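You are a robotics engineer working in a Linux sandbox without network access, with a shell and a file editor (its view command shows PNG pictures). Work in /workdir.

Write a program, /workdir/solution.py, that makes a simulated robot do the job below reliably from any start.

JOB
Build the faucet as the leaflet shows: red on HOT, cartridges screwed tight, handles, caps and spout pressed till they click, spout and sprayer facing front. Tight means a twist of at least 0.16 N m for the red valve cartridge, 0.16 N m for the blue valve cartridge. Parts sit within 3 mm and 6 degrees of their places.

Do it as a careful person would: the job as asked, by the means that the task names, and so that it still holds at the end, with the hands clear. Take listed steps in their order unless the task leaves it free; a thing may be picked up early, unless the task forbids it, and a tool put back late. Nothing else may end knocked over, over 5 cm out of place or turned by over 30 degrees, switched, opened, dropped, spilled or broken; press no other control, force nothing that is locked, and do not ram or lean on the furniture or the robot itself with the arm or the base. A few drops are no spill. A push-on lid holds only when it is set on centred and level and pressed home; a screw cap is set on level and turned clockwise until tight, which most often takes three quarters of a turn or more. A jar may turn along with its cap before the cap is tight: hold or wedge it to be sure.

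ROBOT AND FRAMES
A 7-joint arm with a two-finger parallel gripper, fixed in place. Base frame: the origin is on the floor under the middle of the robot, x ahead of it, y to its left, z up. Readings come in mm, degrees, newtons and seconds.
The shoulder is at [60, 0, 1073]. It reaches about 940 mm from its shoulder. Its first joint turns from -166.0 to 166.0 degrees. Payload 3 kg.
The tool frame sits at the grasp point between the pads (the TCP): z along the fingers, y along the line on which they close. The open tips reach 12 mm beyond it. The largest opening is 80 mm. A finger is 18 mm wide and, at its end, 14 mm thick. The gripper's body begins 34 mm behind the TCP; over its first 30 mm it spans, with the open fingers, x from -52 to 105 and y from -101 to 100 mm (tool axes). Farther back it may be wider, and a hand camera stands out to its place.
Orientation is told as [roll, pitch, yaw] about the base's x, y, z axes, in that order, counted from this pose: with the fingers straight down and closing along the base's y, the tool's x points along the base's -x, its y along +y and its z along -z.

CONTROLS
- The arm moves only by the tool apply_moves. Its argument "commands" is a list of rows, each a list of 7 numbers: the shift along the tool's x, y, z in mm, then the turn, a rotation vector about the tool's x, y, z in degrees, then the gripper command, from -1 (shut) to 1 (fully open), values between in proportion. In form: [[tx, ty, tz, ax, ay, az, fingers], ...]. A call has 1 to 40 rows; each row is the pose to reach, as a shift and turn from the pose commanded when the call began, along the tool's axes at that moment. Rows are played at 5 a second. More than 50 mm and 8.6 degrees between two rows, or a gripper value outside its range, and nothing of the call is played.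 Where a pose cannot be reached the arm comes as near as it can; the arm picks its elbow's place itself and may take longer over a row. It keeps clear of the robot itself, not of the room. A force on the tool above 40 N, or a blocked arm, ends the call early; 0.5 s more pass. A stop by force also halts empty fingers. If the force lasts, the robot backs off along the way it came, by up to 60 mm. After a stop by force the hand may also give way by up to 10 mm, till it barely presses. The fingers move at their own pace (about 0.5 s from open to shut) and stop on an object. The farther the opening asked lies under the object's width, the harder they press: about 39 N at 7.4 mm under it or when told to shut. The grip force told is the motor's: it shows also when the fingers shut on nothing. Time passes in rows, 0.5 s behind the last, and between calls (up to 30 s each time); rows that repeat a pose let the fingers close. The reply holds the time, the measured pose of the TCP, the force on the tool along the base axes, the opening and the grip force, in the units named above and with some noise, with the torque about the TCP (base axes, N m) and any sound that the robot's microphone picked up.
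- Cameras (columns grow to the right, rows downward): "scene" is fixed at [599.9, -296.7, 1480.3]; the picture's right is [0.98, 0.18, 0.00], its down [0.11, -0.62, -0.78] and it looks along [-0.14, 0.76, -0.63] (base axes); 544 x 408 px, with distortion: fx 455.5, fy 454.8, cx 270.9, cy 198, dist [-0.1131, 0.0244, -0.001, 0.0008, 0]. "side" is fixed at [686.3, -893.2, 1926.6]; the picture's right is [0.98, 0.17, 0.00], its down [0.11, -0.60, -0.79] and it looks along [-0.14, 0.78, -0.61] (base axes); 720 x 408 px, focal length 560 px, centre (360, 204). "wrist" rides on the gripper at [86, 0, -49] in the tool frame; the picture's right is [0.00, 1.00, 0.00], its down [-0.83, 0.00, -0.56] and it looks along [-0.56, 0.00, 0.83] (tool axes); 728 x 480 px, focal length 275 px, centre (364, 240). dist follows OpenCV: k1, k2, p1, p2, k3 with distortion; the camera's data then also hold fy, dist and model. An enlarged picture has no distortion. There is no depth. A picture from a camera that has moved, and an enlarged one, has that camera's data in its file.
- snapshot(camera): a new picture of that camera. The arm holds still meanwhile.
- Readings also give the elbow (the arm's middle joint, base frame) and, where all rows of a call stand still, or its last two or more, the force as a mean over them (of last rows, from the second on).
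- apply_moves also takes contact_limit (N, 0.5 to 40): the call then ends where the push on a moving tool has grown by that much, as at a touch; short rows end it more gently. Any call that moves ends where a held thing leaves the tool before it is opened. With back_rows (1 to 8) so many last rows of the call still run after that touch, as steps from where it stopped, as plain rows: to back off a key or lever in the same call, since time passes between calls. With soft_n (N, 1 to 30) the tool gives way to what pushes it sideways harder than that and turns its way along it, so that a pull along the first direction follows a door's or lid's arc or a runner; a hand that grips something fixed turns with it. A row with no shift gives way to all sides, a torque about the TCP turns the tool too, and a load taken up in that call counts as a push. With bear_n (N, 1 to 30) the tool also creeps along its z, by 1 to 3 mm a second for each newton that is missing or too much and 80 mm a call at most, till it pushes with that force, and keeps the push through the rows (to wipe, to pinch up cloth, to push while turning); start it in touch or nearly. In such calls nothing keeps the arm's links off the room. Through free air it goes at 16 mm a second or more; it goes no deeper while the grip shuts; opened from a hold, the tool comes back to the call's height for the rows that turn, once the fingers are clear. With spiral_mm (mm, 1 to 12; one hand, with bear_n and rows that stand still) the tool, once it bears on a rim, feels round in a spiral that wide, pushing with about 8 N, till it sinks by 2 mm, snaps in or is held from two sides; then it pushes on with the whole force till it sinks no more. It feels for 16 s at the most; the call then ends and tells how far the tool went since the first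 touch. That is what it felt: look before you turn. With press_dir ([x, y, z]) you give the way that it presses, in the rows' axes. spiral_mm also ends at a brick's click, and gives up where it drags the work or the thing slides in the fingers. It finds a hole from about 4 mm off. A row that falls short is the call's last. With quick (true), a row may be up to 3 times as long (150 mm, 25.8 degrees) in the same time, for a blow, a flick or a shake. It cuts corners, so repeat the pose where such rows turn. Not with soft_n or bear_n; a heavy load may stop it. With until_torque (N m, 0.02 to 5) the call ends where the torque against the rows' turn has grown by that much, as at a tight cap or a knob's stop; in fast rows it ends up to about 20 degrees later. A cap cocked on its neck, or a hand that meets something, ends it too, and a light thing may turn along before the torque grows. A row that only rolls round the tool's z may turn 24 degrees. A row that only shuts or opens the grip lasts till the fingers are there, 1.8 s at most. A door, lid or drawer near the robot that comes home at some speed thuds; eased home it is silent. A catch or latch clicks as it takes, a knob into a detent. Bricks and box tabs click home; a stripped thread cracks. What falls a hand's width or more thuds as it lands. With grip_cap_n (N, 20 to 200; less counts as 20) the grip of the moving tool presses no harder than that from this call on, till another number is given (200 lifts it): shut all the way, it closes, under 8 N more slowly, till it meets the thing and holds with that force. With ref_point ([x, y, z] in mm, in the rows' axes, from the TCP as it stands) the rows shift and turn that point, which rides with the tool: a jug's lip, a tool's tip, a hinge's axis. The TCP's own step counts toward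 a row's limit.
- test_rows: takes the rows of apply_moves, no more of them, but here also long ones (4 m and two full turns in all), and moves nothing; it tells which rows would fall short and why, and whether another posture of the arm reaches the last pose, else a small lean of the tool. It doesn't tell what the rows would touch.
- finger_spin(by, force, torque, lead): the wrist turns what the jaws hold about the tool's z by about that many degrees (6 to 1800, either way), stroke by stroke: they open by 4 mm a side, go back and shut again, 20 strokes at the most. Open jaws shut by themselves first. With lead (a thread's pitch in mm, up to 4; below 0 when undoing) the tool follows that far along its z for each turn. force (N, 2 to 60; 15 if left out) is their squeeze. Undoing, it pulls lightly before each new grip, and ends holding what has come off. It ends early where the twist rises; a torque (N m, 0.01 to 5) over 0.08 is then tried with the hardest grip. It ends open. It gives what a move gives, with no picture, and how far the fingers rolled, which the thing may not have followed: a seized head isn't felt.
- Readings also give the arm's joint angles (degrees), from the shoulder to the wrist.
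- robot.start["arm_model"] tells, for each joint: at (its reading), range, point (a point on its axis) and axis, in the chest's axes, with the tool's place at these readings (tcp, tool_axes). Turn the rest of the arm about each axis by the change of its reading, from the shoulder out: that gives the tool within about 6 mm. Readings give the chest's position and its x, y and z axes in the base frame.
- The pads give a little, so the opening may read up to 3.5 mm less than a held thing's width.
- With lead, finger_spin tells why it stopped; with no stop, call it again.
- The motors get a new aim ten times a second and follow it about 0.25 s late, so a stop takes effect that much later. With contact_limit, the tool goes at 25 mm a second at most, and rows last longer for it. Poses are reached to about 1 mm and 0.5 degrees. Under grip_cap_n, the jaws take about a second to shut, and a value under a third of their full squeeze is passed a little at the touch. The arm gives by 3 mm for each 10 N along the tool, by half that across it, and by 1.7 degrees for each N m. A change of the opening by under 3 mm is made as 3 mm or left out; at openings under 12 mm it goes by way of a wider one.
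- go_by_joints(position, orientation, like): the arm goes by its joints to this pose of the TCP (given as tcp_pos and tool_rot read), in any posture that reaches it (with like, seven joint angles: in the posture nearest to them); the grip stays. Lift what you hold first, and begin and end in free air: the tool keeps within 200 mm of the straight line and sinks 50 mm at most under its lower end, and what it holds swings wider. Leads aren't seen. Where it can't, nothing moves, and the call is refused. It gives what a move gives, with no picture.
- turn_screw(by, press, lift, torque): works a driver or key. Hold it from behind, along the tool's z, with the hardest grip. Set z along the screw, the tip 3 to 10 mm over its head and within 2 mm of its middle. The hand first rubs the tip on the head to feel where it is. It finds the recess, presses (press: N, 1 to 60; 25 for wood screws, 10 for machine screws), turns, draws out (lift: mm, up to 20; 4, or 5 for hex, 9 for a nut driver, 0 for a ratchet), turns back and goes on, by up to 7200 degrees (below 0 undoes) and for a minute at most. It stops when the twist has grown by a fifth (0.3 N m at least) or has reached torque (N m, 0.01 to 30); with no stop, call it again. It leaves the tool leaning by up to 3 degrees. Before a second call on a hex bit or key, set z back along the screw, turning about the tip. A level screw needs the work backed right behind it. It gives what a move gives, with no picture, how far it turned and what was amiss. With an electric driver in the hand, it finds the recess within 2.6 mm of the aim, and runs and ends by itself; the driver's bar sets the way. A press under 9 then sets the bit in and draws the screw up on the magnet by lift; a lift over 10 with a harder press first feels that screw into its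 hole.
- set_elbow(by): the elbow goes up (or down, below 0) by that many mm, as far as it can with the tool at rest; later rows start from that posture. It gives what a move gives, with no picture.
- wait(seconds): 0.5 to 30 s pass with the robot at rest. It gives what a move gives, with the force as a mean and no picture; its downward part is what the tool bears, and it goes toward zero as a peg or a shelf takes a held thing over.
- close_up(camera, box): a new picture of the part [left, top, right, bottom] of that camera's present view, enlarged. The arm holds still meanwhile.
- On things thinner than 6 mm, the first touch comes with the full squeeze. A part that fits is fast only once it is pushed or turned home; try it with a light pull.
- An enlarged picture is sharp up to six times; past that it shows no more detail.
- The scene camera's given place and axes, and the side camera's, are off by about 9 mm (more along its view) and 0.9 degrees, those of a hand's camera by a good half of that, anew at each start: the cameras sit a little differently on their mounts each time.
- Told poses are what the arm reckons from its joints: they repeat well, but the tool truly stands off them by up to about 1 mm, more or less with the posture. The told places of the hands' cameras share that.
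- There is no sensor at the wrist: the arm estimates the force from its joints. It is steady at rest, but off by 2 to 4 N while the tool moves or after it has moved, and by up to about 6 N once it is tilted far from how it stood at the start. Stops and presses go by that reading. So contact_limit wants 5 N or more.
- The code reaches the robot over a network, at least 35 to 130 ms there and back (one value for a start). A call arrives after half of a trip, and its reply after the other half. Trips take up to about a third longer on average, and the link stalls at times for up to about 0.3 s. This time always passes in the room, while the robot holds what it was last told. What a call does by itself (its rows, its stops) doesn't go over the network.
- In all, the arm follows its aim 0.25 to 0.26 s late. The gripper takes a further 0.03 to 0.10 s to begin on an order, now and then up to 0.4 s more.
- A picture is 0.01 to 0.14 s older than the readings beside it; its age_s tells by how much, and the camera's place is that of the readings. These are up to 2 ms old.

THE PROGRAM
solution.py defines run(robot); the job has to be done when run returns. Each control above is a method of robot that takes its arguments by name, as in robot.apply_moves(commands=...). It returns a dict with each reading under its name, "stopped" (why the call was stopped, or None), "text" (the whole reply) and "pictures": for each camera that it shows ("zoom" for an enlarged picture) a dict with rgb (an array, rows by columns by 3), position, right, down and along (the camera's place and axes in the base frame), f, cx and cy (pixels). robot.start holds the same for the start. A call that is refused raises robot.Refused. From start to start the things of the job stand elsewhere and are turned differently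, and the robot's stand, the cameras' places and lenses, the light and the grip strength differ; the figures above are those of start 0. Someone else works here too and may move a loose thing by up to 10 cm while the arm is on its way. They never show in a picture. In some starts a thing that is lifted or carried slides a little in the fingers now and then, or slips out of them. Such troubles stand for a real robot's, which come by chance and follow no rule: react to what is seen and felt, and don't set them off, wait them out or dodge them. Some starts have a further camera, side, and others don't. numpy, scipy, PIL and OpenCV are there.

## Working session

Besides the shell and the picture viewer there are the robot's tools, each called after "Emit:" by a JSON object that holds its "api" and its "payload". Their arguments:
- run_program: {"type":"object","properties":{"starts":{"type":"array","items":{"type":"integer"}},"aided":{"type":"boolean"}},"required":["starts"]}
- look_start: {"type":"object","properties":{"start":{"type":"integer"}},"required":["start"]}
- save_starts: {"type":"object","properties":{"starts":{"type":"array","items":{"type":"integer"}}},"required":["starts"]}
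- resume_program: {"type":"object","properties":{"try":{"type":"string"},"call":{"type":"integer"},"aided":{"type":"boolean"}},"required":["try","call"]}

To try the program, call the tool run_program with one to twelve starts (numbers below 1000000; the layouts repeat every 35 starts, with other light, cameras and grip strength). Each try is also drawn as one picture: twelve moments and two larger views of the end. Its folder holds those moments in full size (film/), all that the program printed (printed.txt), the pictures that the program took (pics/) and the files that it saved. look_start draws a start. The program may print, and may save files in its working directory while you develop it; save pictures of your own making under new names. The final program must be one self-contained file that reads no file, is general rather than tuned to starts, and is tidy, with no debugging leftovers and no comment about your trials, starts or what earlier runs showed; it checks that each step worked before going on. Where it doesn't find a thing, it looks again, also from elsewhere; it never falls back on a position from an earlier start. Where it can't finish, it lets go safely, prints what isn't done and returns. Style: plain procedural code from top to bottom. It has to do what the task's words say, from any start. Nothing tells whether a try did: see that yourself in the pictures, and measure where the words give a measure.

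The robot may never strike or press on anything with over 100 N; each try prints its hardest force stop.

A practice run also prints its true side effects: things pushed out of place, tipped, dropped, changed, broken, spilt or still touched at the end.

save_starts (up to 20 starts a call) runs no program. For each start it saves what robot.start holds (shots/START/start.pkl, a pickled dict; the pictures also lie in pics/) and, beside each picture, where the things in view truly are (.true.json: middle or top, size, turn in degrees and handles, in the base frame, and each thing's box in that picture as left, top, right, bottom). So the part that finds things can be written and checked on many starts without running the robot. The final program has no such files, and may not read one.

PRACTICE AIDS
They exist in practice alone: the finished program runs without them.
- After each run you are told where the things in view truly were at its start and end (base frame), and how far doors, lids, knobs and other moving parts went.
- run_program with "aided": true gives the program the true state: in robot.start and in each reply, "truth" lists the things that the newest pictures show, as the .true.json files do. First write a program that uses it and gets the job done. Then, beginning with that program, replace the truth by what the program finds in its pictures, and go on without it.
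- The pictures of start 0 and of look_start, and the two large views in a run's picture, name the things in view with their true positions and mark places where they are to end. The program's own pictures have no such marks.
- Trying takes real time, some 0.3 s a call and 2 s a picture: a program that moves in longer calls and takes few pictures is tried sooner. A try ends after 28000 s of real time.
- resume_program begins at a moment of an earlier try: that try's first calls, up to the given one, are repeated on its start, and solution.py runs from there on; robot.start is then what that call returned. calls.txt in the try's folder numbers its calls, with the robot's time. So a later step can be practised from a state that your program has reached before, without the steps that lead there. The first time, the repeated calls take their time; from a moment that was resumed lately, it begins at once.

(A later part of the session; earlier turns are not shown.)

```bash
cd /workdir; cat src/e_look.py
```

```text
# ---------------------------------------------------------------- looking

def look(job, point=None, size=0, name='wrist'):
    """A view of a camera without the hand, enlarged to a ball round a point if one is given."""
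    lens = job['lenses'][name]
    if point is None:
        picture = job['robot'].snapshot(camera=name)['pictures'][name]
    else:
        place, rot = chain(job['tool'] if name == 'wrist' else (np.zeros(3), np.eye(3)), lens['pose'])
        pixel, depth = project(dict(lens, place=place, axes=rot.T), point)
        half = np.clip(size * lens['f'] / depth * lens['frame'] / lens['frame'][1], lens['frame'] / 12, lens['frame'] / 2)
        pixel = np.clip(pixel, half, lens['frame'] - half)
        box = np.round(np.r_[pixel - half, pixel + half]).astype(int).tolist()
        picture = job['robot'].close_up(camera=name, box=box)['pictures']['zoom']
    balls = hand_balls(job['reading']['grip_width']) + [0, 0, 0, 0.7 if name == 'wrist' else 3]
    fingers, palm = balls[:-len(PALM)], balls[-len(PALM):]
    groups = [fingers[(fingers[:, 1] * side > 0) & (abs(fingers[:, 2] - z) < 16)] for side in (1, -1) for z in (0, -25)]
    groups += [palm[palm[:, 2] > -100], palm[palm[:, 2] < -100]] if name != 'wrist' else []
    groups = [np.c_[point_of(job['tool'], group[:, :3]), group[:, 3]] for group in groups]
    return screened(dict(make_view(picture, lens['mount']), tool=job['tool']), groups)


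def viewpoints(job, point, size, but=()):
    """Two tool poses from which the hand camera sees a ball round a point from different sides."""
    eye, axes = job['lenses']['wrist']['pose']
    poses, costs = [], []
    for yaw in range(-90, 181, 30):
        for tilt in (0, -15):
            for distance in np.array([125, 180, 250, 330]) + 1.2 * size:
                for off in (0, 18):
                    rot = pointing(bearing_of(point) + yaw, tilt)
                    poses.append((point - rot @ (eye + distance * turn([0, off, 0]) @ axes[:, 2]), rot))
                    costs.append(0.12 * distance + 0.03 * abs(yaw) + 0.2 * off)
    blocks = obstacles(job, but)
    costs = costs + 2 * strain_of(poses, load_balls(job) + [0, 0, 0, 12], obstacles(job))
    rays = np.array([point_of(pose, eye) for pose in poses]) - point
    if but:
        sight = point + rays[:, None] * np.linspace(0.2, 1, 16)[:, None]
        costs += np.maximum(25 - gaps(sight, blocks[2:]).min(1), 0)
    first = costs.argmin()
    second = (costs + np.maximum(50 - np.array([angle_between(ray, rays[first]) for ray in rays]), 0)).argmin()
    if not np.isfinite(costs[first]):
        raise Trouble('there is no place to look from')
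    return [poses[first], poses[second]]


def look_round(job, point, size, but=()):
    views = []
    for pose in viewpoints(job, point, size, but):
        travel(job, pose)
        views.append(look(job, point, size + 22))
    return views


def scan(job, stations):
    """Whole views from stations (bearing, radius, height, tilt), raised where something is in the way."""
    views = []
    for bearing, radius, height, tilt in stations:
        poses = [(at_bearing(bearing, radius - lift / 3, height + lift), pointing(bearing, tilt)) for lift in (0, 50, 100, 170)]
        free = np.isfinite(strain_of(poses, load_balls(job) + [0, 0, 0, 20], obstacles(job)))
        if free.any():
            travel(job, poses[free.argmax()])
            views.append(behind(look(job), [in_hand(job)] if job['held'] else []))
    return views


def in_hand(job):
    return dict(job['held'], pose=chain(job['tool'], job['held']['pose']))


def calibrate(job, body):
    """Fits the hand camera's mount, and the body with it, to close views from several sides; None if they disagree."""
    post = point_of(body, (POST, 0, 45))
    views = []
    for yaw, tilt, height in ((-90, 0, 150), (-30, -25, 140), (0, 20, 230), (40, -20, 200), (90, 15, 140)):
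        radius = min(radius_of(post) - 20, 700 - 3 * max(tilt, 0))
        rot = pointing(bearing_of(post) + yaw, tilt)
        high, low = ((at_bearing(bearing_of(post), radius, body[0][2] + z), rot) for z in (290, height))
        for pose in (shifted(job['tool'], (high[0][2] - job['tool'][0][2]) * UP), high, low):
            travel(job, pose)
        views.append(look(job, post, 120))
    go(job, high, 32)
    pose, score = fit(BODY, body, views, (8, 8, 8, 0, 0, 2), (12, 10, 8, 5, 3, 2, 1.2, 1), mount_slack=(6, 6, 6, 0.6, 0.6, 0.6))
    log('calibrate', pose[0].round(1), round(score, 2), views[0]['mount'].round(2))  # dev
    return pose if score > 0.35 else None


def first_look(job):
    """Finds the body and the board on the table that the scene camera looks at, and calibrates the hand camera."""
    place, rot = job['lenses']['scene']['pose']
    bearing = bearing_of(place + rot[:, 2] * (750 - place[2]) / rot[2, 2])
    set_fingers(job, 80)
    go(job, shifted(job['tool'], max(1110 - job['tool'][0][2], 0) * UP), 32)
    for offset, radius in ((0, 390), (12, 480), (-45, 420), (45, 420)):
        job['lenses']['wrist']['mount'][:] = 0
        frame = at_bearing(bearing + offset, 620, 750), yawed(bearing + offset - 90)
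        views = scan(job, [(bearing + offset + side, radius, 1110, -5) for side in (-30, -5, 20)])
        body = find_body(views, frame, BODY)
        body = body and calibrate(job, body)
        if body:
            views += scan(job, far_stations(body))
            # The brass parts look alike from both ends; the holder and the dots tell which way round the body is.
            job['body'] = max((body, chain(body, (np.array([2. * POST, 0, 0]), yawed(180)))),
                              key=lambda pose: fit(BODY, pose, views, (0,) * 6, (3,))[1])
            job['board'] = find_board(views, job['body'])
            return views
    raise Trouble('the faucet body is not to be seen')


def far_stations(body):
    return [(bearing_of(body[0]) + side, min(radius_of(body[0]), 680) - 30, 1060, 0) for side in (20, 0, -20)]


def list_parts(job, views, refuted=()):
    """Replaces the list of loose things by what the views show, but for finds that a closer look has refuted."""
    wanted = [kind for kind, _ in STEPS[len(job['built']):]]
    if job['held']:
        del wanted[[kind is job['held']['kind'] for kind in wanted].index(True)]
    levels = (-3,) if job['surveys'] == 0 else (-12, 0, 22, 36)
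    kept = [thing for thing in job['things'] if still_there(thing, views)]
    volume = carve(views, shifted(job['board'], 40 * job['board'][1][:, 1]), 580, 272, np.arange(-12, 228, LAYER))
    blank(volume, body_blocks(assembly(job), job['body']))
    job['things'] = find_parts(views, volume, wanted, kept, refuted, levels)
    job['surveys'] += 1
    log_things(job)  # dev


def survey(job, refuted=()):
    """Looks over the whole board again, each time from somewhat different places."""
    bearing = bearing_of(job['board'][0]) + (0, 9, -9)[job['surveys'] % 3]
    stations = [(bearing + side, (390, 450, 420)[job['surveys'] % 3], 1090, 0) for side in (-32, 0, 32)]
    if not job['held']:
        set_fingers(job, 80)
    views = scan(job, stations + far_stations(job['body']))
    body, score = fit(assembly(job), job['body'], views, (1, 1, 0, 0, 0, 0.3), (4, 3))
    if score < 0.35 or max(apart(body, job['body'])) > 2:
        body = find_body(views, job['board'], assembly(job))
        if body is None:
            raise Trouble('the faucet body is not to be seen')
        job['body'] = np.r_[body[0][:2], job['body'][0][2]], body[1]
        list_parts(job, views, refuted)
        measure_body(job)
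    else:
        list_parts(job, views, refuted)


def firm_shape(job):
    """The assembly with edges only on the parts that have no play."""
    return BODY + [piece for kind, x in job['built']
                   for piece in moved(plain(kind['shape']) if kind['joint'] == 'loose' else kind['shape'], [x, 0, kind['home']])]


def measure_body(job):
    """Corrects the body's pose from close views of both its ends."""
    views = [view for x in (HOT, COLD) for view in look_round(job, point_of(job['body'], (x, 0, 60)), 70)]
    views = [behind(view, [dict(job['held'], pose=chain(view['tool'], job['held']['pose']))]) for view in views] if job['held'] else views
    job['body'], score = fit(firm_shape(job), job['body'], views, (5, 5, 0, 0, 0, 2), (6, 4, 3, 2, 1.2))
    log('measure_body', job['body'][0].round(1), round(score, 2))  # dev


def unhidden(job, view, thing):
    depth = project(view, middle_of(thing))[1]
    return behind(view, [other for other in job['things'] if other is not thing
                         and project(view, point_of(other['pose'], other['kind']['skin']))[1].mean() < depth])


def fit_loose(kind, views, guesses):
    """The best fit of a loose part from the guesses, with its score."""
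    best = guesses[0], 0
    for guess in guesses:
        if best[1] < 0.75:
            best = max(best, refit(kind, guess, views, (9, 6, 4, 2.5, 1.5)), key=lambda found: found[1])
    pose, score = best
    if kind['round']:
        middle, axis = point_of(pose, kind['middle']), pose[1][:, 2]
        if angle_between(axis, UP) < 12:
            flat = fit(kind['shape'], (middle - kind['middle'], np.eye(3)), views, (3, 3, 3, 0, 0, 0), (3, 2, 1.5))
            pose, score = flat if flat[1] > score - 0.06 else best
        # With one of its cross axes level, a round part offers grasps whose fingers are level too.
        axis = pose[1][:, 2]
        level = unit(np.cross(UP, axis if abs(axis[2]) < 0.999 else pose[0] - SHOULDER))
        level = unit(level - axis * (level @ axis))
        pose = pose[0], np.array([np.cross(level, axis), level, axis]).T
    return pose, score


def inspect(job, thing):
    """Corrects a loose thing's pose from two close views, and tells whether it is there and no other kind of part."""
    kind, middle = thing['kind'], middle_of(thing)
    set_fingers(job, 80)
    views = [unhidden(job, view, thing) for view in look_round(job, middle, kind['size'], [thing])]
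    if kind['round']:
        rots = [rot for way in ('upright', 'lying') for rot, _ in stances_of(kind, way)]
        rots += [yawed(yaw) @ turn([0, 28, 0]) for yaw in range(0, 360, 90)]
    else:
        rots = [thing['pose'][1] @ yawed(roll) for roll in (range(30, 360, 30) if kind is SPRAYER else (-12, 12))]
    pose, score = fit_loose(kind, views, [thing['pose']] + [(middle - rot @ kind['middle'], rot) for rot in rots])
    log_fit(job, 'inspect', dict(thing, pose=pose), views, score, pose[1][:, 2].round(2))  # dev
    for rival in {each['name']: each for each, _ in STEPS if each is not kind and abs(each['width'] - kind['width']) < 2}.values():
        guesses = [(point_of(pose, kind['middle']) - rot @ rival['middle'], rot) for rot in [pose[1]] + rots[:1 if score > 0.6 else None]]
        log('   rival', rival['name'], round(fit_loose(rival, views, guesses)[1], 2)) if kind['round'] and rival['round'] else 0  # dev
        if kind['round'] and rival['round'] and fit_loose(rival, views, guesses)[1] > score + 0.03:
            return False
    # The collar is the same either way up.
    pose = chain(pose, (2 * kind['middle'], turn([0, 180, 0]))) if kind is COLLAR and pose[1][2, 2] < -0.3 else pose
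    thing['pose'] = pose if score > 0.36 else thing['pose']
    return score > 0.36


def confirm(job, thing):
    """Checks in a new view that the thing is still where it was seen."""
    kind = thing['kind']
    view = unhidden(job, look(job, middle_of(thing), kind['size'] + 15), thing)
    pose, score = fit(kind['shape'], thing['pose'], [view], (1.5, 1.5, 0.5, 1, 1, 1), (4, 2.5, 1.5), kind['middle'])
    log_fit(job, 'confirm', dict(thing, pose=pose), [view], score)  # dev
    if score < 0.25 or np.linalg.norm(point_of(pose, kind['middle']) - middle_of(thing)) > 3.5:
        raise Trouble(f"the {kind['name']} is no longer where it was seen")


def measure_hold(job, views):
    """Corrects the pose of the held part in the hand; it may have slid or swung between the pads."""
    held, tool = job['held'], job['tool']
    kind, known = held['kind'], held.get('known', held['pose'])
    slack = (2, 0.3, 2, 0.7, 3, 0.7) if kind['round'] else (2, 0.4, 2, 2, 3, 1.5)
    down = unit(-tool[1][2] * [1, 0, 1])
    slides = [0 * down, 7 * down, 14 * down, 21 * down, 6 * down[::-1] * [1, 0, -1], 6 * down[::-1] * [-1, 0, 1]]
    best = held['pose'], 0
    for slide, tilt in [(slide, tilt) for tilt in (0, 10, -10, 25, -25, 45, -45) for slide in slides]:
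        if best[1] < 0.8 * held['score']:
            guess = chain(tool, chain((slide, turn([0, tilt if kind['round'] else tilt / 2, 0])), known))
            reaches = (6, 4, 2.5, 1.5, 1, 0.8) if kind['size'] > 20 else (3, 2, 1.5, 1, 0.8)
            pose, score = fit(kind['shape'], guess, views, slack, reaches, inverse(known)[0], tool[1])
            score -= 0.1 * any((*slide, tilt)) + 0.1 * apart(chain(inverse(tool), pose), known)[1] / kind['size']
            best = max(best, (chain(inverse(tool), pose), score), key=lambda found: found[1])
    log('   hold moved', np.round(apart(best[0], held['pose']), 1))  # dev
    if best[1] > 0.2:
        # Later fits start from the first one, unless the part has plainly slid, so that their errors don't add up.
        stays = 'known' in held and max(apart(best[0], known)) < 7
        held.update(pose=best[0], score=min(best[1], 0.7), known=known if stays else best[0])
    log_fit(job, 'hold', in_hand(job), views, best[1])  # dev


def measure_site(job, view, x):
    """Corrects the body's position from a close view of one of its places, and tells whether it shows there."""
    shape = [piece for piece in firm_shape(job) if piece['at'][0] == x]
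    pose, score = fit(shape, job['body'], [view], (1.5, 1.5, 0, 0, 0, 0), (4, 2.5, 1.5, 1, 0.8))
    log('   site moved', (pose[0] - job['body'][0]).round(2), round(score, 2))  # dev
    log_view('site', shape, pose, [view])  # dev
    there = score > 0.25 and apart(pose, job['body'])[0] < 4
    job['body'] = pose if there else job['body']
    return there


def scene_views(job, point):
    """An enlarged view of the scene camera, aligned on the body, or none where the body doesn't show well."""
    view = look(job, point, 170, 'scene')
    score = fit(firm_shape(job), job['body'], [behind(view, [in_hand(job)])], (0,) * 6, (4, 3, 2, 1.5),
                mount_slack=(2, 2, 2, 0.1, 0.1, 0.1))[1]
    log('   scene', round(score, 2))  # dev
    return [view] if score > 0.35 else []


def seated(job, thing, x, height):
    """Whether a close view shows the part upright at its place on the body, at a height and facing front."""
    kind = thing['kind']
    home = chain(job['body'], (np.array([x, 0, height]), np.eye(3)))
    shape = kind['shape'] + moved(plain([piece for piece in assembly(job) if piece['at'][0] == x]), [-x, 0, -height])
    views = [look(job, point_of(home, kind['middle']), kind['size'] + 15)]
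    for wide in (False, True):
        views += look_round(job, point_of(home, kind['middle']), kind['size']) if wide else []
        pose, score = fit(shape, home, views, (0.7, 0.7, 3, 1, 1, 3), (5, 3, 2, 1.2))
        off, rot = chain(inverse(home), pose)
        log_fit(job, 'seated', dict(thing, pose=pose), views, score, off.round(1), turn_of(rot).round(1))  # dev
        tilt = angle_between(rot[:, 2], UP) if kind['round'] else apart(pose, home)[1]
        if score > (0.15 if wide and kind['joint'] == 'loose' else 0.3) and np.hypot(*off[:2]) < 2.8 and abs(off[2]) < 2.6 and tilt < 5:
            return True
    return False
```

```bash
cd /workdir; cat src/a_vision.py
```

```text
"""Builds the faucet kit: finds the parts with the hand camera, then fits them in the leaflet's order.

Lengths are in mm and angles in degrees. A pose is a pair (position, rotation matrix).
"""
from contextlib import suppress
from itertools import product

import cv2
import numpy as np
from scipy.spatial.transform import Rotation


UP = np.array([0., 0., 1.])
DARK, RED, BLUE, BRASS, PLAIN, SEAM = range(6)


class Trouble(Exception):
    """A step did not come out as it should."""


class Lost(Exception):
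    """A thing is nowhere to be seen."""


# ---------------------------------------------------------------- poses

def unit(v):
    return v / (np.linalg.norm(v, axis=-1, keepdims=True) + 1e-12)


def turn(vector):
    return Rotation.from_rotvec(np.array(vector, float), degrees=True).as_matrix()


def turn_of(rot):
    return Rotation.from_matrix(rot).as_rotvec(degrees=True)


def yawed(angle):
    return turn([0, 0, angle])


def angle_between(a, b):
    return np.degrees(np.arccos(np.clip(unit(a) @ unit(b), -1, 1)))


def swing(a, b):
    """The shortest turn that takes direction a to direction b."""
    axis = np.cross(a, b)
    return turn(angle_between(a, b) * unit(axis if axis.any() else np.cross(a, [1, 2, 3])))


def chain(a, b):
    return a[0] + a[1] @ b[0], a[1] @ b[1]


def inverse(a):
    return -a[1].T @ a[0], a[1].T


def point_of(pose, point):
    return pose[0] + np.array(point, float) @ pose[1].T


def shifted(pose, by):
    return pose[0] + by, pose[1]


# ---------------------------------------------------------------- shapes of the kit

def solid(profile, at=(0, 0, 0), axis=(0, 0, 1)):
    """A solid of revolution from rows (radius, height, tint of the stretch that follows)."""
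    profile = np.array(profile, float)
    low = profile[:, 1].min() - 1
    fill = np.zeros((int((profile[:, 1].max() - low + 2) * 4), int((profile[:, 0].max() + 2) * 4)), np.uint8)
    cv2.fillPoly(fill, [np.round((profile[:, :2] - [0, low]) * 4).astype(np.int32)], 1)
    drums = [(z0, z1, max(r0, r1)) for (r0, z0, _), (r1, z1, _) in zip(profile, profile[1:]) if z1 > z0 + 0.5]
    return dict(profile=profile, at=np.array(at, float), axes=swing(UP, np.array(axis, float)).T, low=low, drums=drums,
                fill=cv2.erode(fill, np.ones((3, 3), np.uint8)))


def cartridge_shape(tint):
    return [solid([(0, 0, BRASS), (8, 0, BRASS), (8.75, 1, BRASS), (8.75, 14.1, BRASS), (13.45, 14.1, BRASS),
                   (13.45, 25.9, tint), (13.3, 30.6, tint), (4.9, 30.8, BRASS), (4.9, 52.1, BRASS),
                   (3.9, 53.1, BRASS), (0, 53.1, BRASS)])]


def handle_shape(tint):
    return [solid([(0, 0, DARK), (13.6, 0, DARK), (13.6, 0.7, tint), (13.6, 7.3, DARK), (22.1, 14.4, DARK),
                   (22.1, 26.8, DARK), (18.5, 31.4, DARK), (16.5, 31.4, tint), (12.4, 31.4, DARK),
                   (4.1, 31.4, BRASS), (4.1, 38, BRASS), (3.1, 39, BRASS), (0, 39, BRASS)])]


def cap_shape(tint):
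    return [solid([(0, 0, tint), (9.5, 0, tint), (9.5, 11.1, tint), (8.8, 12.1, tint), (7.2, 12.9, tint),
                   (4.2, 13.7, tint), (0, 14, tint)])]


def cover_shape():
    return [solid([(0, 0, DARK), (23.9, 0, DARK), (23.9, 2.5, DARK), (21.45, 6.6, DARK), (21.45, 28.2, DARK),
                   (17.8, 36.3, DARK), (0, 36.3, DARK)])]


def collar_shape():
    return [solid([(0, 0, DARK), (21.9, 0, DARK), (21.9, 17.8, DARK), (0, 17.8, DARK)])]


def arc_point(angle):
    """A point on the middle line of the spout's bend, 0 at the stem and 180 at the nozzle."""
    return np.array([0, 58 * np.cos(np.radians(angle)) - 58, 151 + 58 * np.sin(np.radians(angle))])


def spout_shape():
    shape = [solid([(0, 0, DARK), (14.8, 0, DARK), (14.8, 50.7, DARK), (10.1, 54.7, DARK), (10.1, 151, SEAM), (0, 151, SEAM)]),
             solid([(0, 113, DARK), (12.2, 113, DARK), (12.2, 137, DARK), (10.1, 137, DARK), (10.1, 151, SEAM),
                    (0, 151, SEAM)], (0, -116, 0))]
    for angle in range(0, 180, 15):
        run = arc_point(angle + 15) - arc_point(angle)
        length = np.linalg.norm(run)
        shape.append(solid([(0, 0, SEAM), (10.1, 0, DARK), (10.1, length, SEAM), (0, length, SEAM)], arc_point(angle), run))
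    return shape


def sprayer_shape():
    return [solid([(0, 0, DARK), (9.4, 0, DARK), (10.4, 1, DARK), (10.4, 25.7, DARK), (14.7, 25.7, DARK), (14.7, 30.9, DARK),
                   (12.3, 34.7, DARK), (12.9, 102.7, DARK), (10.7, 106.8, DARK), (0, 106.8, DARK)]),
            solid([(0, 0, DARK), (10.6, 0, DARK), (14.3, 30.3, DARK), (12, 30.3, PLAIN), (0, 30.3, PLAIN)],
                  (0, 2.3, 101.9), (0, -0.962, -0.272))]


def seat_solid(x):
    return solid([(0, 36.3, PLAIN), (13.7, 36.3, BRASS), (13.7, 49.8, BRASS), (13, 50.5, BRASS), (10.4, 50.5, BRASS),
                  (9.7, 49.8, PLAIN), (9.7, 37.3, PLAIN), (0, 37.3, PLAIN)], (x, 0, 0))


def dot_solid(x, tint):
    return solid([(0, 21.3, PLAIN), (6, 21.3, PLAIN), (6, 22.3, PLAIN), (4.9, 22.3, tint), (0, 22.3, tint)], (x, -41.8, 0))


# The body's frame: origin under the middle of its slab, x from HOT to the sprayer's holder, y to its back.
HOT, POST, COLD, HOLDER = -135, -35, 65, 140
BODY = [seat_solid(HOT), seat_solid(COLD),
        solid([(0, 36.3, PLAIN), (7.7, 36.3, BRASS), (7.7, 78.7, BRASS), (6.7, 79.7, BRASS), (0, 79.7, BRASS)], (POST, 0, 0)),
        solid([(0, 22.3, DARK), (18.8, 22.3, DARK), (18.8, 47.3, DARK), (18.1, 48, DARK), (0, 48, DARK)], (HOLDER, 0, 0)),
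        dot_solid(-166, RED), dot_solid(34, BLUE)]


def inside(piece, points):
    q = (points - piece['at']) @ piece['axes'].T
    row = np.clip((q[..., 2] - piece['low']) * 4 + 0.5, 0, piece['fill'].shape[0] - 1).astype(int)
    column = np.minimum(np.hypot(q[..., 0], q[..., 1]) * 4 + 0.5, piece['fill'].shape[1] - 1).astype(int)
    return piece['fill'][row, column] > 0


def skin(shape, inset=0.0, around=8, spacing=12):
    """Points just under a shape's surface, with their tints, but for those that a later solid encloses."""
    rows = np.zeros((0, 4))
    for piece in shape:
        rows = rows[~inside(piece, rows[:, :3])]
        for (r0, z0, tint), (r1, z1, _) in zip(piece['profile'], piece['profile'][1:]):
            length = np.hypot(r1 - r0, z1 - z0)
            for share in np.linspace(0, 1, 2 + int(length / spacing)) if length > 1.5 else []:
                r = max(0, r0 + share * (r1 - r0) - inset * (z1 - z0) / length)
                z = z0 + share * (z1 - z0) + inset * (r1 - r0) / length
                a = np.arange(around) * 2 * np.pi / around
                ring = np.c_[r * np.cos(a), r * np.sin(a), z + 0 * a] @ piece['axes'] + piece['at']
                rows = np.vstack([rows, np.c_[ring, tint + 0 * a]])
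    return np.unique(rows.round(1), axis=0)


def moved(shape, by):
    return [dict(piece, at=piece['at'] + by) for piece in shape]


def plain(shape):
    """The shape as something that hides edges and shows none."""
    return [dict(piece, profile=piece['profile'] * [1, 1, 0] + [0, 0, PLAIN]) for piece in shape]


def make_kind(name, shape, middle, **facts):
    points = np.unique(skin(shape)[:, :3], axis=0)
    return dict(name=name, shape=shape, skin=points, middle=np.array(middle, float),
                size=np.linalg.norm(points - middle, axis=1).max(), **facts)


# middle: the point to grip; width: across it. The heights are those of the part's foot over the kit board:
# hover to aim from, entry where it first meets its mate, rest where it slides to, home where it ends.
def cartridge(name, tint):
    return make_kind(name, cartridge_shape(tint), rank=2, round=True, middle=(0, 0, 24.5), width=27, stem=(43, 10),
                     hover=63, entry=50.5, rest=41, home=36.5, joint='thread')


def handle(name, tint):
    return make_kind(name, handle_shape(tint), rank=2, round=True, middle=(0, 0, 21), width=44,
                     hover=105, entry=89.6, rest=74, home=72.5, joint='click')


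def cap(name, tint):
    return make_kind(name, cap_shape(tint), rank=3, round=True, middle=(0, 0, 6), width=19,
                     hover=123, entry=111.5, rest=106, home=104, joint='click')


COVER = make_kind('valve cover', cover_shape(), rank=4, round=True, middle=(0, 0, 19), width=43,
                  hover=98, entry=67.5, rest=36.2, home=36.2, joint='loose')
COLLAR = make_kind('spout collar', collar_shape(), rank=4, round=True, middle=(0, 0, 9), width=44,
                   hover=94, entry=79.7, rest=36.2, home=36.2, joint='loose')
SPOUT = make_kind('spout', spout_shape(), rank=0, round=False, middle=(0, -40, 140), width=21,
                  hover=92, entry=79.7, rest=55.3, home=54, joint='click', stand=34)
SPRAYER = make_kind('sprayer', sprayer_shape(), rank=1, round=False, middle=(0, 0, 75), width=26,
                    hover=60, entry=48, rest=22.3, home=22.3, joint='loose', stand=20)

STEPS = [(cartridge('red cartridge', RED), HOT), (cartridge('blue cartridge', BLUE), COLD),
         (COVER, HOT), (COVER, COLD),
         (handle('red handle', RED), HOT), (handle('blue handle', BLUE), COLD),
         (cap('red cap', RED), HOT), (cap('blue cap', BLUE), COLD),
         (COLLAR, POST), (SPOUT, POST), (SPRAYER, HOLDER)]


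# ---------------------------------------------------------------- fitting outlines to pictures

def make_view(picture, mount):
    """A picture split into tints. mount is the shared correction (shift, turn) of its camera's told pose."""
    rgb = picture['rgb'].astype(np.float32)
    red, green, blue = np.log(rgb + 16).transpose(2, 0, 1)
    tints = np.dstack([-(red + green + blue) / 3, red - green, blue - red, green - blue])
    return dict(rgb=cv2.GaussianBlur(rgb, (0, 0), 0.6), tints=tints, blurred={}, clear=np.ones(red.shape, np.uint8),
                mount=mount, place=np.array(picture['position'], float), f=picture['f'],
                axes=np.array([picture['right'], picture['down'], picture['along']], float),
                middle=np.array([picture['cx'], picture['cy']]))


def camera(view):
    return view['place'] + view['mount'][:3] @ view['axes'], turn(view['mount'][3:]) @ view['axes']


def project(view, points):
    eye, axes = camera(view)
    q = (points - eye) @ axes.T
    depth = np.maximum(q[..., 2], 1.0)
    return q[..., :2] / depth[..., None] * view['f'] + view['middle'], depth


def in_sight(view, pixels):
    height, width = view['clear'].shape
    shown = (pixels > 3).all(-1) & (pixels < [width - 4, height - 4]).all(-1)
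    shown[shown] = view['clear'][pixels[shown][:, 1].astype(int), pixels[shown][:, 0].astype(int)] > 0
    return shown


def screened(view, groups):
    """The view without what lies behind groups of balls (x, y, z, radius)."""
    clear = view['clear'].copy()
    ring = np.array([yawed(angle)[:2, 0] for angle in range(0, 360, 30)])
    for balls in groups:
        pixels, depth = project(view, balls[:, :3])
        if depth.min() > 20:
            corners = pixels[:, None] + ring * (balls[:, 3] * view['f'] / depth + 2)[:, None, None]
            cv2.fillConvexPoly(clear, cv2.convexHull(corners.reshape(-1, 2).astype(np.int32)), 0)
    return dict(view, clear=clear)


def behind(view, things):
    """The view without what the things hide."""
    groups = [point_of(thing['pose'], skin([piece], spacing=99)[:, :3]) for thing in things for piece in thing['kind']['shape']]
    return screened(view, [np.c_[points, np.full(len(points), 2)] for points in groups])


def solid_edges(piece, eye):
    """Rows (point, direction along the edge, direction off the surface, tint) of a solid's rims and silhouettes."""
    eye = piece['axes'] @ (eye - piece['at'])
    corners, tint = piece['profile'][:, :2], piece['profile'][:-1, 2]
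    runs = np.diff(corners, axis=0)
    lengths = np.linalg.norm(runs, axis=1)
    runs = runs / lengths[:, None]
    normals = runs[:, ::-1] * [1, -1]
    distance, bearing = np.hypot(eye[0], eye[1]), np.arctan2(eye[1], eye[0])
    rows = []
    for i, (r, z) in enumerate(corners[:-1]):
        if i and r > 0 and SEAM not in tint[i - 1:i + 1]:
            a = np.linspace(0, 2 * np.pi, int(28 + 1.5 * round(r)), endpoint=False)
            c, s, o = np.cos(a), np.sin(a), np.zeros_like(a)
            facing = [normals[k, 0] * (distance * np.cos(a - bearing) - r) + normals[k, 1] * (eye[2] - z) > 0
                      for k in (i - 1, i)]
            convex = runs[i - 1] @ normals[i] > 0
            for k, sign in ((0, 1), (1, -1)):
                out, up = sign * runs[i - 1 + k]
                own, other = tint[i - 1 + k], tint[i - k]
                shows = facing[k] & np.where(facing[1 - k], own != other and (own != DARK or other == PLAIN), convex)
                rows.append(np.array([r * c, r * s, z + o, -s, c, o, out * c, out * s, up + o, own + o]).T[shows])
        if normals[i, 0] > 0.3 and lengths[i] > 1.9:
            count = max(1, int(lengths[i] / 2 + 0.3))
            rs, zs = (corners[i] + np.outer((np.arange(count) + 0.5) / count * lengths[i], runs[i])).T
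            cosine = (rs - normals[i, 1] * (eye[2] - zs) / normals[i, 0]) / distance
            for sign in (1, -1):
                a = bearing + sign * np.arccos(np.clip(cosine, -1, 1))
                c, s, o = np.cos(a), np.sin(a), np.zeros_like(a)
                rows.append(np.array([rs * c, rs * s, zs, runs[i, 0] * c, runs[i, 0] * s, runs[i, 1] + o, normals[i, 0] * c,
                                      normals[i, 0] * s, normals[i, 1] + o, tint[i] + o]).T[abs(cosine) < 1])
    rows = np.vstack(rows)
    rows[:, :9] = (rows[:, :9].reshape(-1, 3, 3) @ piece['axes']).reshape(-1, 9)
    rows[:, :3] += piece['at']
    return rows[rows[:, 9] < PLAIN]


def hidden(shape, points, eye):
    """Which points the shape hides from the eye."""
    steps = np.r_[np.arange(1, 12, 0.75), np.arange(12, 70, 2.5), np.arange(70, 240 if len(shape) > 12 else 0, 6)]
    rays = points[:, None] + unit(eye - points)[:, None] * steps[:, None]
    return np.any([inside(piece, rays).any(1) for piece in shape], 0)


def outline(shape, pose, view):
    """The shape's visible edge points with their pixels, outward directions, mm per pixel and tints."""
    eye = point_of(inverse(pose), camera(view)[0])
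    rows = np.vstack([solid_edges(piece, eye) for piece in shape])
    rows = rows[in_sight(view, project(view, point_of(pose, rows[:, :3]))[0])]
    rows = rows[~hidden(shape, rows[:, :3], eye)]
    points = point_of(pose, rows[:, :3] + 0.05 * np.array([0 * rows[:, :3], rows[:, 3:6], rows[:, 6:9]]))
    (pixels, along, off), depth = project(view, points)
    normals = unit(along - pixels)[:, ::-1] * [1, -1]
    normals *= np.sign((normals * (off - pixels)).sum(1))[:, None]
    return points[0], pixels, normals, depth[0] / view['f'], rows[:, 9].astype(int)


def sample(image, pixels, normals, offsets):
    at = (pixels[:, None] - 0.5 + normals[:, None] * offsets[..., None]).astype(np.float32)
    return cv2.remap(image, at[..., 0], at[..., 1], cv2.INTER_LINEAR, borderMode=cv2.BORDER_REPLICATE)


def find_edges(view, pixels, normals, tint, reach):
    """How many pixels along each normal the tint falls off, and how clearly."""
    step = max(0.7, reach / 10)
    level = int(round(np.log2(max(step, 1.0))))
    if level not in view['blurred']:
        view['blurred'][level] = cv2.GaussianBlur(view['tints'], (0, 0), 0.7 * 2 ** level)
    count = max(3, int(reach / step))
    offsets = np.arange(-count - 1, count + 2) * step
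    each = np.arange(len(pixels))
    values = sample(view['blurred'][level], pixels, normals, np.r_[offsets[0] - step, offsets, offsets[-1] + step])
    drop = values[each, :-2, tint] - values[each, 2:, tint]
    peak = (drop[:, 1:-1] >= drop[:, :-2]) & (drop[:, 1:-1] >= drop[:, 2:])
    merit = np.minimum(drop, 0.25 + 0.2 * drop)[:, 1:-1] * peak * np.exp(-0.7 * (offsets[1:-1] / offsets[-2]) ** 2)
    best = merit.argmax(1) + 1
    shift = offsets[best]
    # Blur shifts an edge in the logarithmic tints, so its exact place is taken from the plain colours.
    for _ in range(2):
        colours = sample(view['rgb'], pixels, normals, shift[:, None] + np.linspace(-2, 2, 9))
        contrast = colours[:, 0] - colours[:, -1]
        share = ((colours - colours[:, -1:]) * contrast[:, None]).sum(2) / ((contrast ** 2).sum(1)[:, None] + 1)
        shift = shift + 0.5 * (np.clip(share, 0, 1).sum(1) - 4.5)
    return shift, np.clip((drop[each, best] - 0.03) / 0.12, 0, 1) * (merit.max(1) > 0)


def fit(shape, pose, views, slack, reaches, pivot=(0, 0, 0), frame=np.eye(3), mount_slack=(0,) * 6):
    """Moves the pose till the shape's outline lies on the pictures' edges; gives it with the share that matches.

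    slack is how unsure the pose is: three shifts and three turns about the pivot, along the frame's axes.
    With mount_slack the mount of the views' camera is fitted too.
    """
    slack = np.r_[slack, mount_slack] + 1e-9
    pivot = np.array(pivot, float)
    centre, rot, gone, score = point_of(pose, pivot), pose[1], np.zeros(12), 0
    for reach in reaches:
        rows = []
        for view in views:
            points, pixels, normals, scale, tint = outline(shape, (centre - rot @ pivot, rot), view)
            if len(points) < 8:
                continue
            shift, trust = find_edges(view, pixels, normals, tint, reach / np.median(scale))
            eye, axes = camera(view)
            seen = np.c_[normals, -(normals * (pixels - view['middle'])).sum(1) / view['f']]
            push = seen @ axes
            rows.append(np.c_[push @ frame, np.radians(np.cross(points - centre, push) @ frame), -seen,
                              np.radians(np.cross((points - eye) @ axes.T, seen)), shift * scale, trust, scale])
        if not rows:
            return pose, 0
        rows = np.vstack(rows)
        slope, (miss, trust, scale) = rows[:, :12] * slack, rows[:, 12:].T
        step = np.zeros(12)
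        for spread in (0.6, 0.6, 0.6, 0.3, 0.3, 0.3, 0.3):
            weight = 4 * trust / (1 + scale ** 2) / (1 + ((miss - slope @ step) / (reach * spread)) ** 2) ** 2
            step = np.linalg.solve((slope.T * weight) @ slope + np.eye(12), (slope.T * weight) @ miss - gone)
        score = np.mean(trust * (abs(miss - slope @ step) < np.hypot(0.5, 0.6 * scale)))
        gone, step = gone + step, step * slack
        centre, rot = centre + frame @ step[:3], turn(frame @ step[3:6]) @ rot
        views[0]['mount'] += step[6:]
    return (centre - rot @ pivot, rot), score
```

```bash
cd /workdir; cat src/b_find.py src/d_move.py
```

```text
# ---------------------------------------------------------------- finding things in a set of views

CELL, LAYER = 4, 8


def marks(view, spread):
    """How surely each pixel or one near it is dark, red, blue or brass, and whether it is clear of the hand."""
    tints = cv2.GaussianBlur(view['tints'], (0, 0), 0.7)
    darkness = tints[..., DARK]
    ground = cv2.morphologyEx(cv2.medianBlur(darkness, 5), cv2.MORPH_OPEN, np.ones((61, 61), np.uint8))
    excess = tints - np.median(tints[darkness < np.percentile(darkness, 40)], 0)
    excess[..., DARK] = darkness - ground
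    excess[..., RED] -= 0.7 * np.maximum(excess[..., BRASS], 0)
    sure = np.clip((excess - [0.35, 0.15, 0.2, 0.3]) / [0.4, 0.25, 0.25, 0.25], 0, 1)
    sure = cv2.dilate(sure.astype(np.float32), np.ones((spread, spread), np.uint8))
    return sure * view['clear'][..., None], view['clear'].astype(np.float32)


def grid(frame, half_x, half_y, z):
    x, y = np.meshgrid(np.arange(-half_x, half_x, CELL), np.arange(-half_y, half_y, CELL), indexing='ij')
    return point_of(frame, np.dstack([x, y, z + 0 * x]))


def mosaic(views, images, points):
    """The mean over the views of what their (image, weight) pairs show at a grid of points."""
    total = count = 0
    for view, (image, weight) in zip(views, images):
        at = (project(view, points)[0] - 0.5).astype(np.float32)
        total = total + cv2.remap(image, at, None, cv2.INTER_LINEAR)
        count = count + cv2.remap(weight, at, None, cv2.INTER_LINEAR)[..., None]
    return total, count


def carve(views, frame, half_x, half_y, heights, spread=1):
    """A volume that tells for each cell how well the views agree on each tint there."""
    images = [marks(view, spread) for view in views]
    points = np.array([grid(frame, half_x, half_y, z) for z in heights])
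    layers = [mosaic(views, images, layer) for layer in points]
    cells = np.array([(total / np.maximum(count, 2)) ** 2 for total, count in layers])
    return dict(cells=cells, points=points, frame=frame, bottom=heights[0])


def search(volume, shape, stances, count):
    """The likeliest poses of a shape in the volume. A stance is a rotation with the height of the origin."""
    rows = skin(shape, 3, 4, 25)
    rows = rows[rows[:, 3] < PLAIN]
    tints = rows[:, 3].astype(int)
    shares = (1 / np.bincount(tints)[tints] / len(set(tints))).astype(np.float32)
    centre = rows[:, :3].mean(0) * [1, 1, 0] + [0, 0, (rows[:, 2].min() + rows[:, 2].max()) / 2]
    pad = int(np.linalg.norm(rows[:, :3] - centre, axis=1).max() / CELL) + 2
    cells = {tint: np.pad(volume['cells'][..., tint], ((0, 0), (pad, pad), (pad, pad))) for tint in set(tints)}
    layers, width, depth = volume['cells'].shape[:3]
    peaks = []
    for rot, height in stances:
        offsets = np.round(((rows[:, :3] - centre) @ rot.T)[:, :2] / CELL).astype(int) + pad
        levels = np.clip(np.round((rows[:, :3] @ rot[2] + height - volume['bottom']) / LAYER), 0, layers - 1).astype(int)
        score = sum(share * cells[tint][level, i:i + width, j:j + depth]
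                    for share, tint, level, (i, j) in zip(shares, tints, levels, offsets))
        score = cv2.GaussianBlur(score, (0, 0), 0.8)
        for _ in range(count):
            i, j = np.unravel_index(score.argmax(), score.shape)
            turned = volume['frame'][1] @ rot
            place = volume['points'][0, i, j] + UP * (height - volume['bottom']) - (turned @ centre) * [1, 1, 0]
            peaks.append((score[i, j], (place, turned), place + turned @ centre))
            score[max(0, i - 8):i + 9, max(0, j - 8):j + 9] = 0
    chosen = []
    for score, pose, middle in sorted(peaks, key=lambda peak: -peak[0]):
        alike = [angle_between(pose[1][:, 1], other[1][:, 1]) + angle_between(pose[1][:, 2], other[1][:, 2]) < 30
                 for other, near in chosen if np.linalg.norm(middle - near) < 25]
        if score > 0.1 and not any(alike) and len(alike) < 4 and len(chosen) < count:
            chosen.append((pose, middle))
    return [pose for pose, _ in chosen]


def find_body(views, frame, shape):
    """The pose of the faucet body, with what is built on it so far, or None."""
    volume = carve(views, frame, 520, 320, np.arange(-24, 132, LAYER), 7)
    deck = [solid([(0, 26, DARK), (28, 26, DARK), (28, 38, DARK), (0, 38, DARK)], (x, 0, 0)) for x in (-85, 15)]
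    stances = [(yawed(yaw), height) for yaw in range(0, 360, 4) for height in (-24, -12, 0, 12, 24)]
    guesses = search(volume, [piece for piece in shape if piece['at'][1] == 0] + deck, stances, 6)
    fits = [fit(shape, pose, views, (8, 8, 8, 0, 0, 3), (14, 10, 7, 5, 4), (0, 0, 40)) for pose in guesses]
    pose, score = max(fits, key=lambda found: found[1], default=(None, 0))
    return pose if score > 0.16 else None


def find_board(views, body):
    """The pose of the kit board's top: its grey rectangle on the warmer table, y away from the robot."""
    images = [((view['tints'] - np.median(view['tints'], (0, 1))) * view['clear'][..., None], view['clear'])
              for view in views]
    images = [(image.astype(np.float32), weight.astype(np.float32)) for image, weight in images]
    best = (-1, None)
    for yaw in np.arange(-40, 40, 1.5):
        frame = (body[0], yawed(bearing_of(body[0]) - 90 + yaw))
        points = grid(frame, 600, 340, -4)
        total, count = mosaic(views, images, points)
        grey = total[..., BLUE] / np.maximum(count[..., 0], 0.1)
        score = 0
        for axis, half, length in ((0, 420, 330), (1, 165, 840)):
            rise = np.clip(np.roll(grey, -2, axis) - np.roll(grey, 2, axis), -0.04, 0.04)
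            rise = cv2.blur(rise, (length // CELL, 1) if axis == 0 else (1, length // CELL)) * length
            score = score + np.roll(rise, half // CELL, axis) - np.roll(rise, -(half // CELL), axis)
        score[np.linalg.norm(points - body[0], axis=2) > 170] = -1
        if score.max() > best[0]:
            best = score.max(), (points[np.unravel_index(score.argmax(), score.shape)] + 4 * UP, frame[1])
    return best[1]


def stances_of(kind, way):
    """The ways in which a kind of part may stand upright, lie, or rest askew against something."""
    if way == 'upright':
        step, tilts, rolls = (360 if kind['round'] else 6), [0], [0]
    elif kind['round']:
        step, tilts, rolls = 30, ([90] if way == 'lying' else [45, 135]), [0]
    elif way == 'lying':
        step, tilts, rolls = 6, [90], [0, 180]
    elif kind is SPOUT:
        step, tilts, rolls = 12, [65, 78, 90, 105], [-20, 0, 20, 160, 180, 200]
    else:
        step, tilts, rolls = 15, [55, 73, 90, 107, 125], range(0, 360, 60)
    rots = [yawed(yaw) @ turn([0, tilt, 0]) @ yawed(roll) for yaw, tilt, roll in product(range(0, 360, step), tilts, rolls)]
    rots += [turn([180, 0, 0])] if kind['round'] and way == 'lying' else []
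    return [(rot, -(kind['skin'] @ rot[2]).min()) for rot in rots]


def nearest_views(views, point, count):
    seen = [view for view in views if in_sight(view, project(view, point[None])[0])[0]]
    return sorted(seen, key=lambda view: project(view, point)[1] / view['f'])[:count]


def refit(kind, pose, views, reaches):
    """Fits a loose part that may lean any way."""
    slack = (8, 8, 3, 3, 3, 10) if not kind['round'] and pose[1][2, 2] > 0.98 else (8, 8, 5, 12, 12, 12)
    return fit(kind['shape'], pose, views, slack, reaches, kind['middle'])


def middle_of(thing):
    return point_of(thing['pose'], thing['kind']['middle'])


def likely_poses(kind, volume, views, count, levels):
    """Fitted poses of a kind with their scores; the search ends once so many clear ones are found."""
    found, clear = [], []
    for way in ('upright', 'lying', 'askew') if len(levels) > 1 else ('upright', 'lying'):
        if len(clear) < count:
            stances = [(rot, height + level) for rot, height in stances_of(kind, way) for level in levels]
            for guess in search(volume, kind['shape'], stances, (4 if way == 'upright' else 10) + 2 * len(levels)):
                middle = point_of(guess, kind['middle'])
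                if len(clear) < count and all(np.linalg.norm(middle - other) > 22 for other in clear):
                    pose, score = refit(kind, guess, nearest_views(views, middle, 4), (12, 9, 6, 4, 3, 2.5))
                    score += 0.1 * (pose[1][2, 2] > 0.98)
                    if score > 0.35:
                        found.append((pose, score))
                    if score > 0.8:
                        clear.append(point_of(pose, kind['middle']))
    return found


def still_there(thing, views):
    kind = thing['kind']
    pose, score = fit(kind['shape'], thing['pose'], nearest_views(views, middle_of(thing), 4), (2, 2, 2, 1, 1, 1), (4, 3, 2.5),
                      kind['middle'])
    return score > 0.5 and max(apart(pose, thing['pose'])) < 4


def is_near(thing, others):
    return any(np.linalg.norm(middle_of(thing) - middle_of(other)) < 17 for other in others)


def find_parts(views, volume, wanted, kept, refuted, levels):
    """Things (kind and pose) for as many of the wanted kinds as the views show, beginning with the kept ones.

    levels are the heights over the board on which the things may rest.
    """
    things, missing = [], [kind['name'] for kind in wanted]
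    for rank in range(-1, 5):
        kinds = {kind['name']: kind for kind in wanted if kind['rank'] == rank and kind['name'] in missing}.values()
        found = [dict(kind=kind, pose=pose, score=score, rise=50) for kind in kinds
                 for pose, score in likely_poses(kind, volume, views, missing.count(kind['name']) + len(refuted), levels)]
        for thing in kept if rank < 0 else sorted(found, key=lambda each: -each['score']):
            barred = things + [other for other in refuted if other['kind'] is thing['kind']]
            if thing['kind']['name'] in missing and not is_near(thing, barred):
                things.append(thing)
                missing.remove(thing['kind']['name'])
                blank(volume, blocks_of(thing['kind']['shape'], thing['pose']))
    return things


def blank(volume, blocks):
    """Takes what the blocks explain out of the volume."""
    lit = volume['cells'].max(3) > 0.02
    lit[lit] = gaps(volume['points'][lit], blocks) < 7
    volume['cells'][lit] = 0
# ---------------------------------------------------------------- moving the hand
# A job is a dict with the robot, its last readings and all that is known of the kit.

def note(job, reply):
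    rot = Rotation.from_euler('xyz', reply['tool_rot'], degrees=True).as_matrix() @ TOOL_DOWN
    job.update(reading=reply, tool=(np.array(reply['tcp_pos'], float), rot))
    job['snaps'] += sum('snap' in line or 'click' in line for line in reply['text'].splitlines() if line.startswith('heard'))


def call(job, control, **arguments):
    """Runs a control and tells why it stopped early, if it did."""
    reply = getattr(job['robot'], control)(**arguments)
    note(job, reply)
    log_call(job, control, arguments)  # dev
    if job['held'] and reply['grip_width'] < 3:
        name, job['held'] = job['held']['kind']['name'], None
        raise Trouble(f'the {name} slipped out of the fingers')
    return reply['stopped']


def play(job, poses, **options):
    """Moves the tool through poses, one a row, and tells why it stopped early, if it did."""
    while poses:
        rows = []
        for pose in poses[:40]:
            shift, rot = chain(inverse(job['tool']), pose)
            if np.linalg.norm(turn_of(rot)) > 150:
                break
            rows.append([*shift, *turn_of(rot), job['opening'] / 40 - 1])
        stopped = call(job, 'apply_moves', commands=np.array(rows).tolist(), **options)
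        if stopped or 'bear_n' in options:
            return stopped
        if 'out of reach' in job['reading']['text'] and max(apart(job['tool'], poses[len(rows) - 1])) > 3:
            raise Trouble('the arm fell short')
        poses = poses[len(rows):]
        poses = line(job['tool'], poses[0], 32) + poses[1:] if poses else []
    return None


def apart(a, b):
    """The distance and the angle between two poses."""
    return np.linalg.norm(a[0] - b[0]), np.linalg.norm(turn_of(a[1].T @ b[1]))


def line(start, goal, step):
    distance, angle = apart(start, goal)
    shares = np.linspace(0, 1, 2 + int(max(distance / step, angle / 7.5)))[1:]
    return [(start[0] + share * (goal[0] - start[0]), start[1] @ turn(share * turn_of(start[1].T @ goal[1]))) for share in shares]


def follow(job, poses, **options):
    stopped = play(job, poses, **options)
    if stopped:
        raise Trouble(f'the hand was stopped: {stopped}')


def go(job, pose, step=15, **options):
    follow(job, line(job['tool'], pose, step), **options)


def close_in(job, goal, point, **options):
    """Comes down to goal, steering so that a point in the tool's frame comes in on its line.

    A joint shows its play whenever it turns round, so the hand keeps sinking while it is steered.
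    """
    go(job, shifted(goal, 18 * UP), 8, **options)
    for left in np.arange(12, -1, -1.5):
        miss = point_of(goal, point) - point_of(job['tool'], point)
        if left < 12 and np.hypot(*miss[:2]) < 0.35:
            return go(job, shifted(job['tool'], miss[2] * UP), 3, **options)
        go(job, shifted(job['tool'], miss * [0.6, 0.6, 1] + left * UP), 3, **options)
    return None


def set_fingers(job, opening):
    if opening != job['opening']:
        job['opening'] = opening
        play(job, [job['tool']] * 2)


def bear(job, force, rows, **options):
    """Pushes straight down with a force for a while, then eases off."""
    play(job, [job['tool']] * rows, bear_n=force, press_dir=(-job['tool'][1][2]).tolist(), **options)
    pushed = job['tool']
    play(job, [shifted(pushed, 0.3 * (force - 3) * UP)] * 2)
    return pushed


def assembly(job):
    """The body's shape with all that is built on it."""
    return BODY + [piece for kind, x in job['built'] for piece in moved(kind['shape'], [x, 0, kind['home']])]


def obstacles(job, but=()):
    """All known blocks; the first two are the board and the table."""
    blocks = board_blocks(job['board'], job['rear']) if job['board'] else []
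    blocks += body_blocks(assembly(job), job['body']) if job['body'] else []
    return blocks + [each for thing in job['things'] if not any(thing is other for other in but)
                     for each in blocks_of(thing['kind']['shape'], thing['pose'])]


def load_balls(job):
    """Balls round the hand and what it holds, in the tool's frame."""
    if not job['held']:
        return hand_balls(job['opening'])
    points = point_of(job['held']['pose'], skin(job['held']['kind']['shape'], 3, 6, 25)[:, :3])
    return np.vstack([hand_balls(job['reading']['grip_width']), np.c_[points, np.full(len(points), 4)]])


def raise_elbow(job):
    """Brings the elbow back over the line from the shoulder to the wrist, where the planning expects it."""
    wrist = postures(job['tool'][0][None], job['tool'][1][None])[0][0, 0]
    aside = (job['reading']['elbow'] - SHOULDER) @ unit(np.cross(UP, wrist - SHOULDER))
    log('   elbow aside', round(aside)) if abs(aside) > 60 else 0  # dev
    if abs(aside) > 60:
        call(job, 'set_elbow', by=150)


def travel(job, goal):
    roll = job['reading']['joint angles'][6]
    follow(job, plan_route(job['tool'], roll, goal, load_balls(job), obstacles(job), bool(job['held'])))
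    raise_elbow(job)


def high_station(job):
    bearing = bearing_of(job['tool'][0])
    return at_bearing(bearing, 500, 1120), pointing(bearing)


def unwind(job):
    """Takes the arm back to its usual posture if its first and third joints have wound up against each other."""
    if abs(job['reading']['joint angles'][2]) > 75:
        travel(job, high_station(job))
        bearing = bearing_of(job['tool'][0])
        with suppress(job['robot'].Refused):
            call(job, 'go_by_joints', position=job['tool'][0].tolist(), orientation=[0, 0, bearing],
                 like=[bearing, 0, 0, 120, 0, 60, 0])
```

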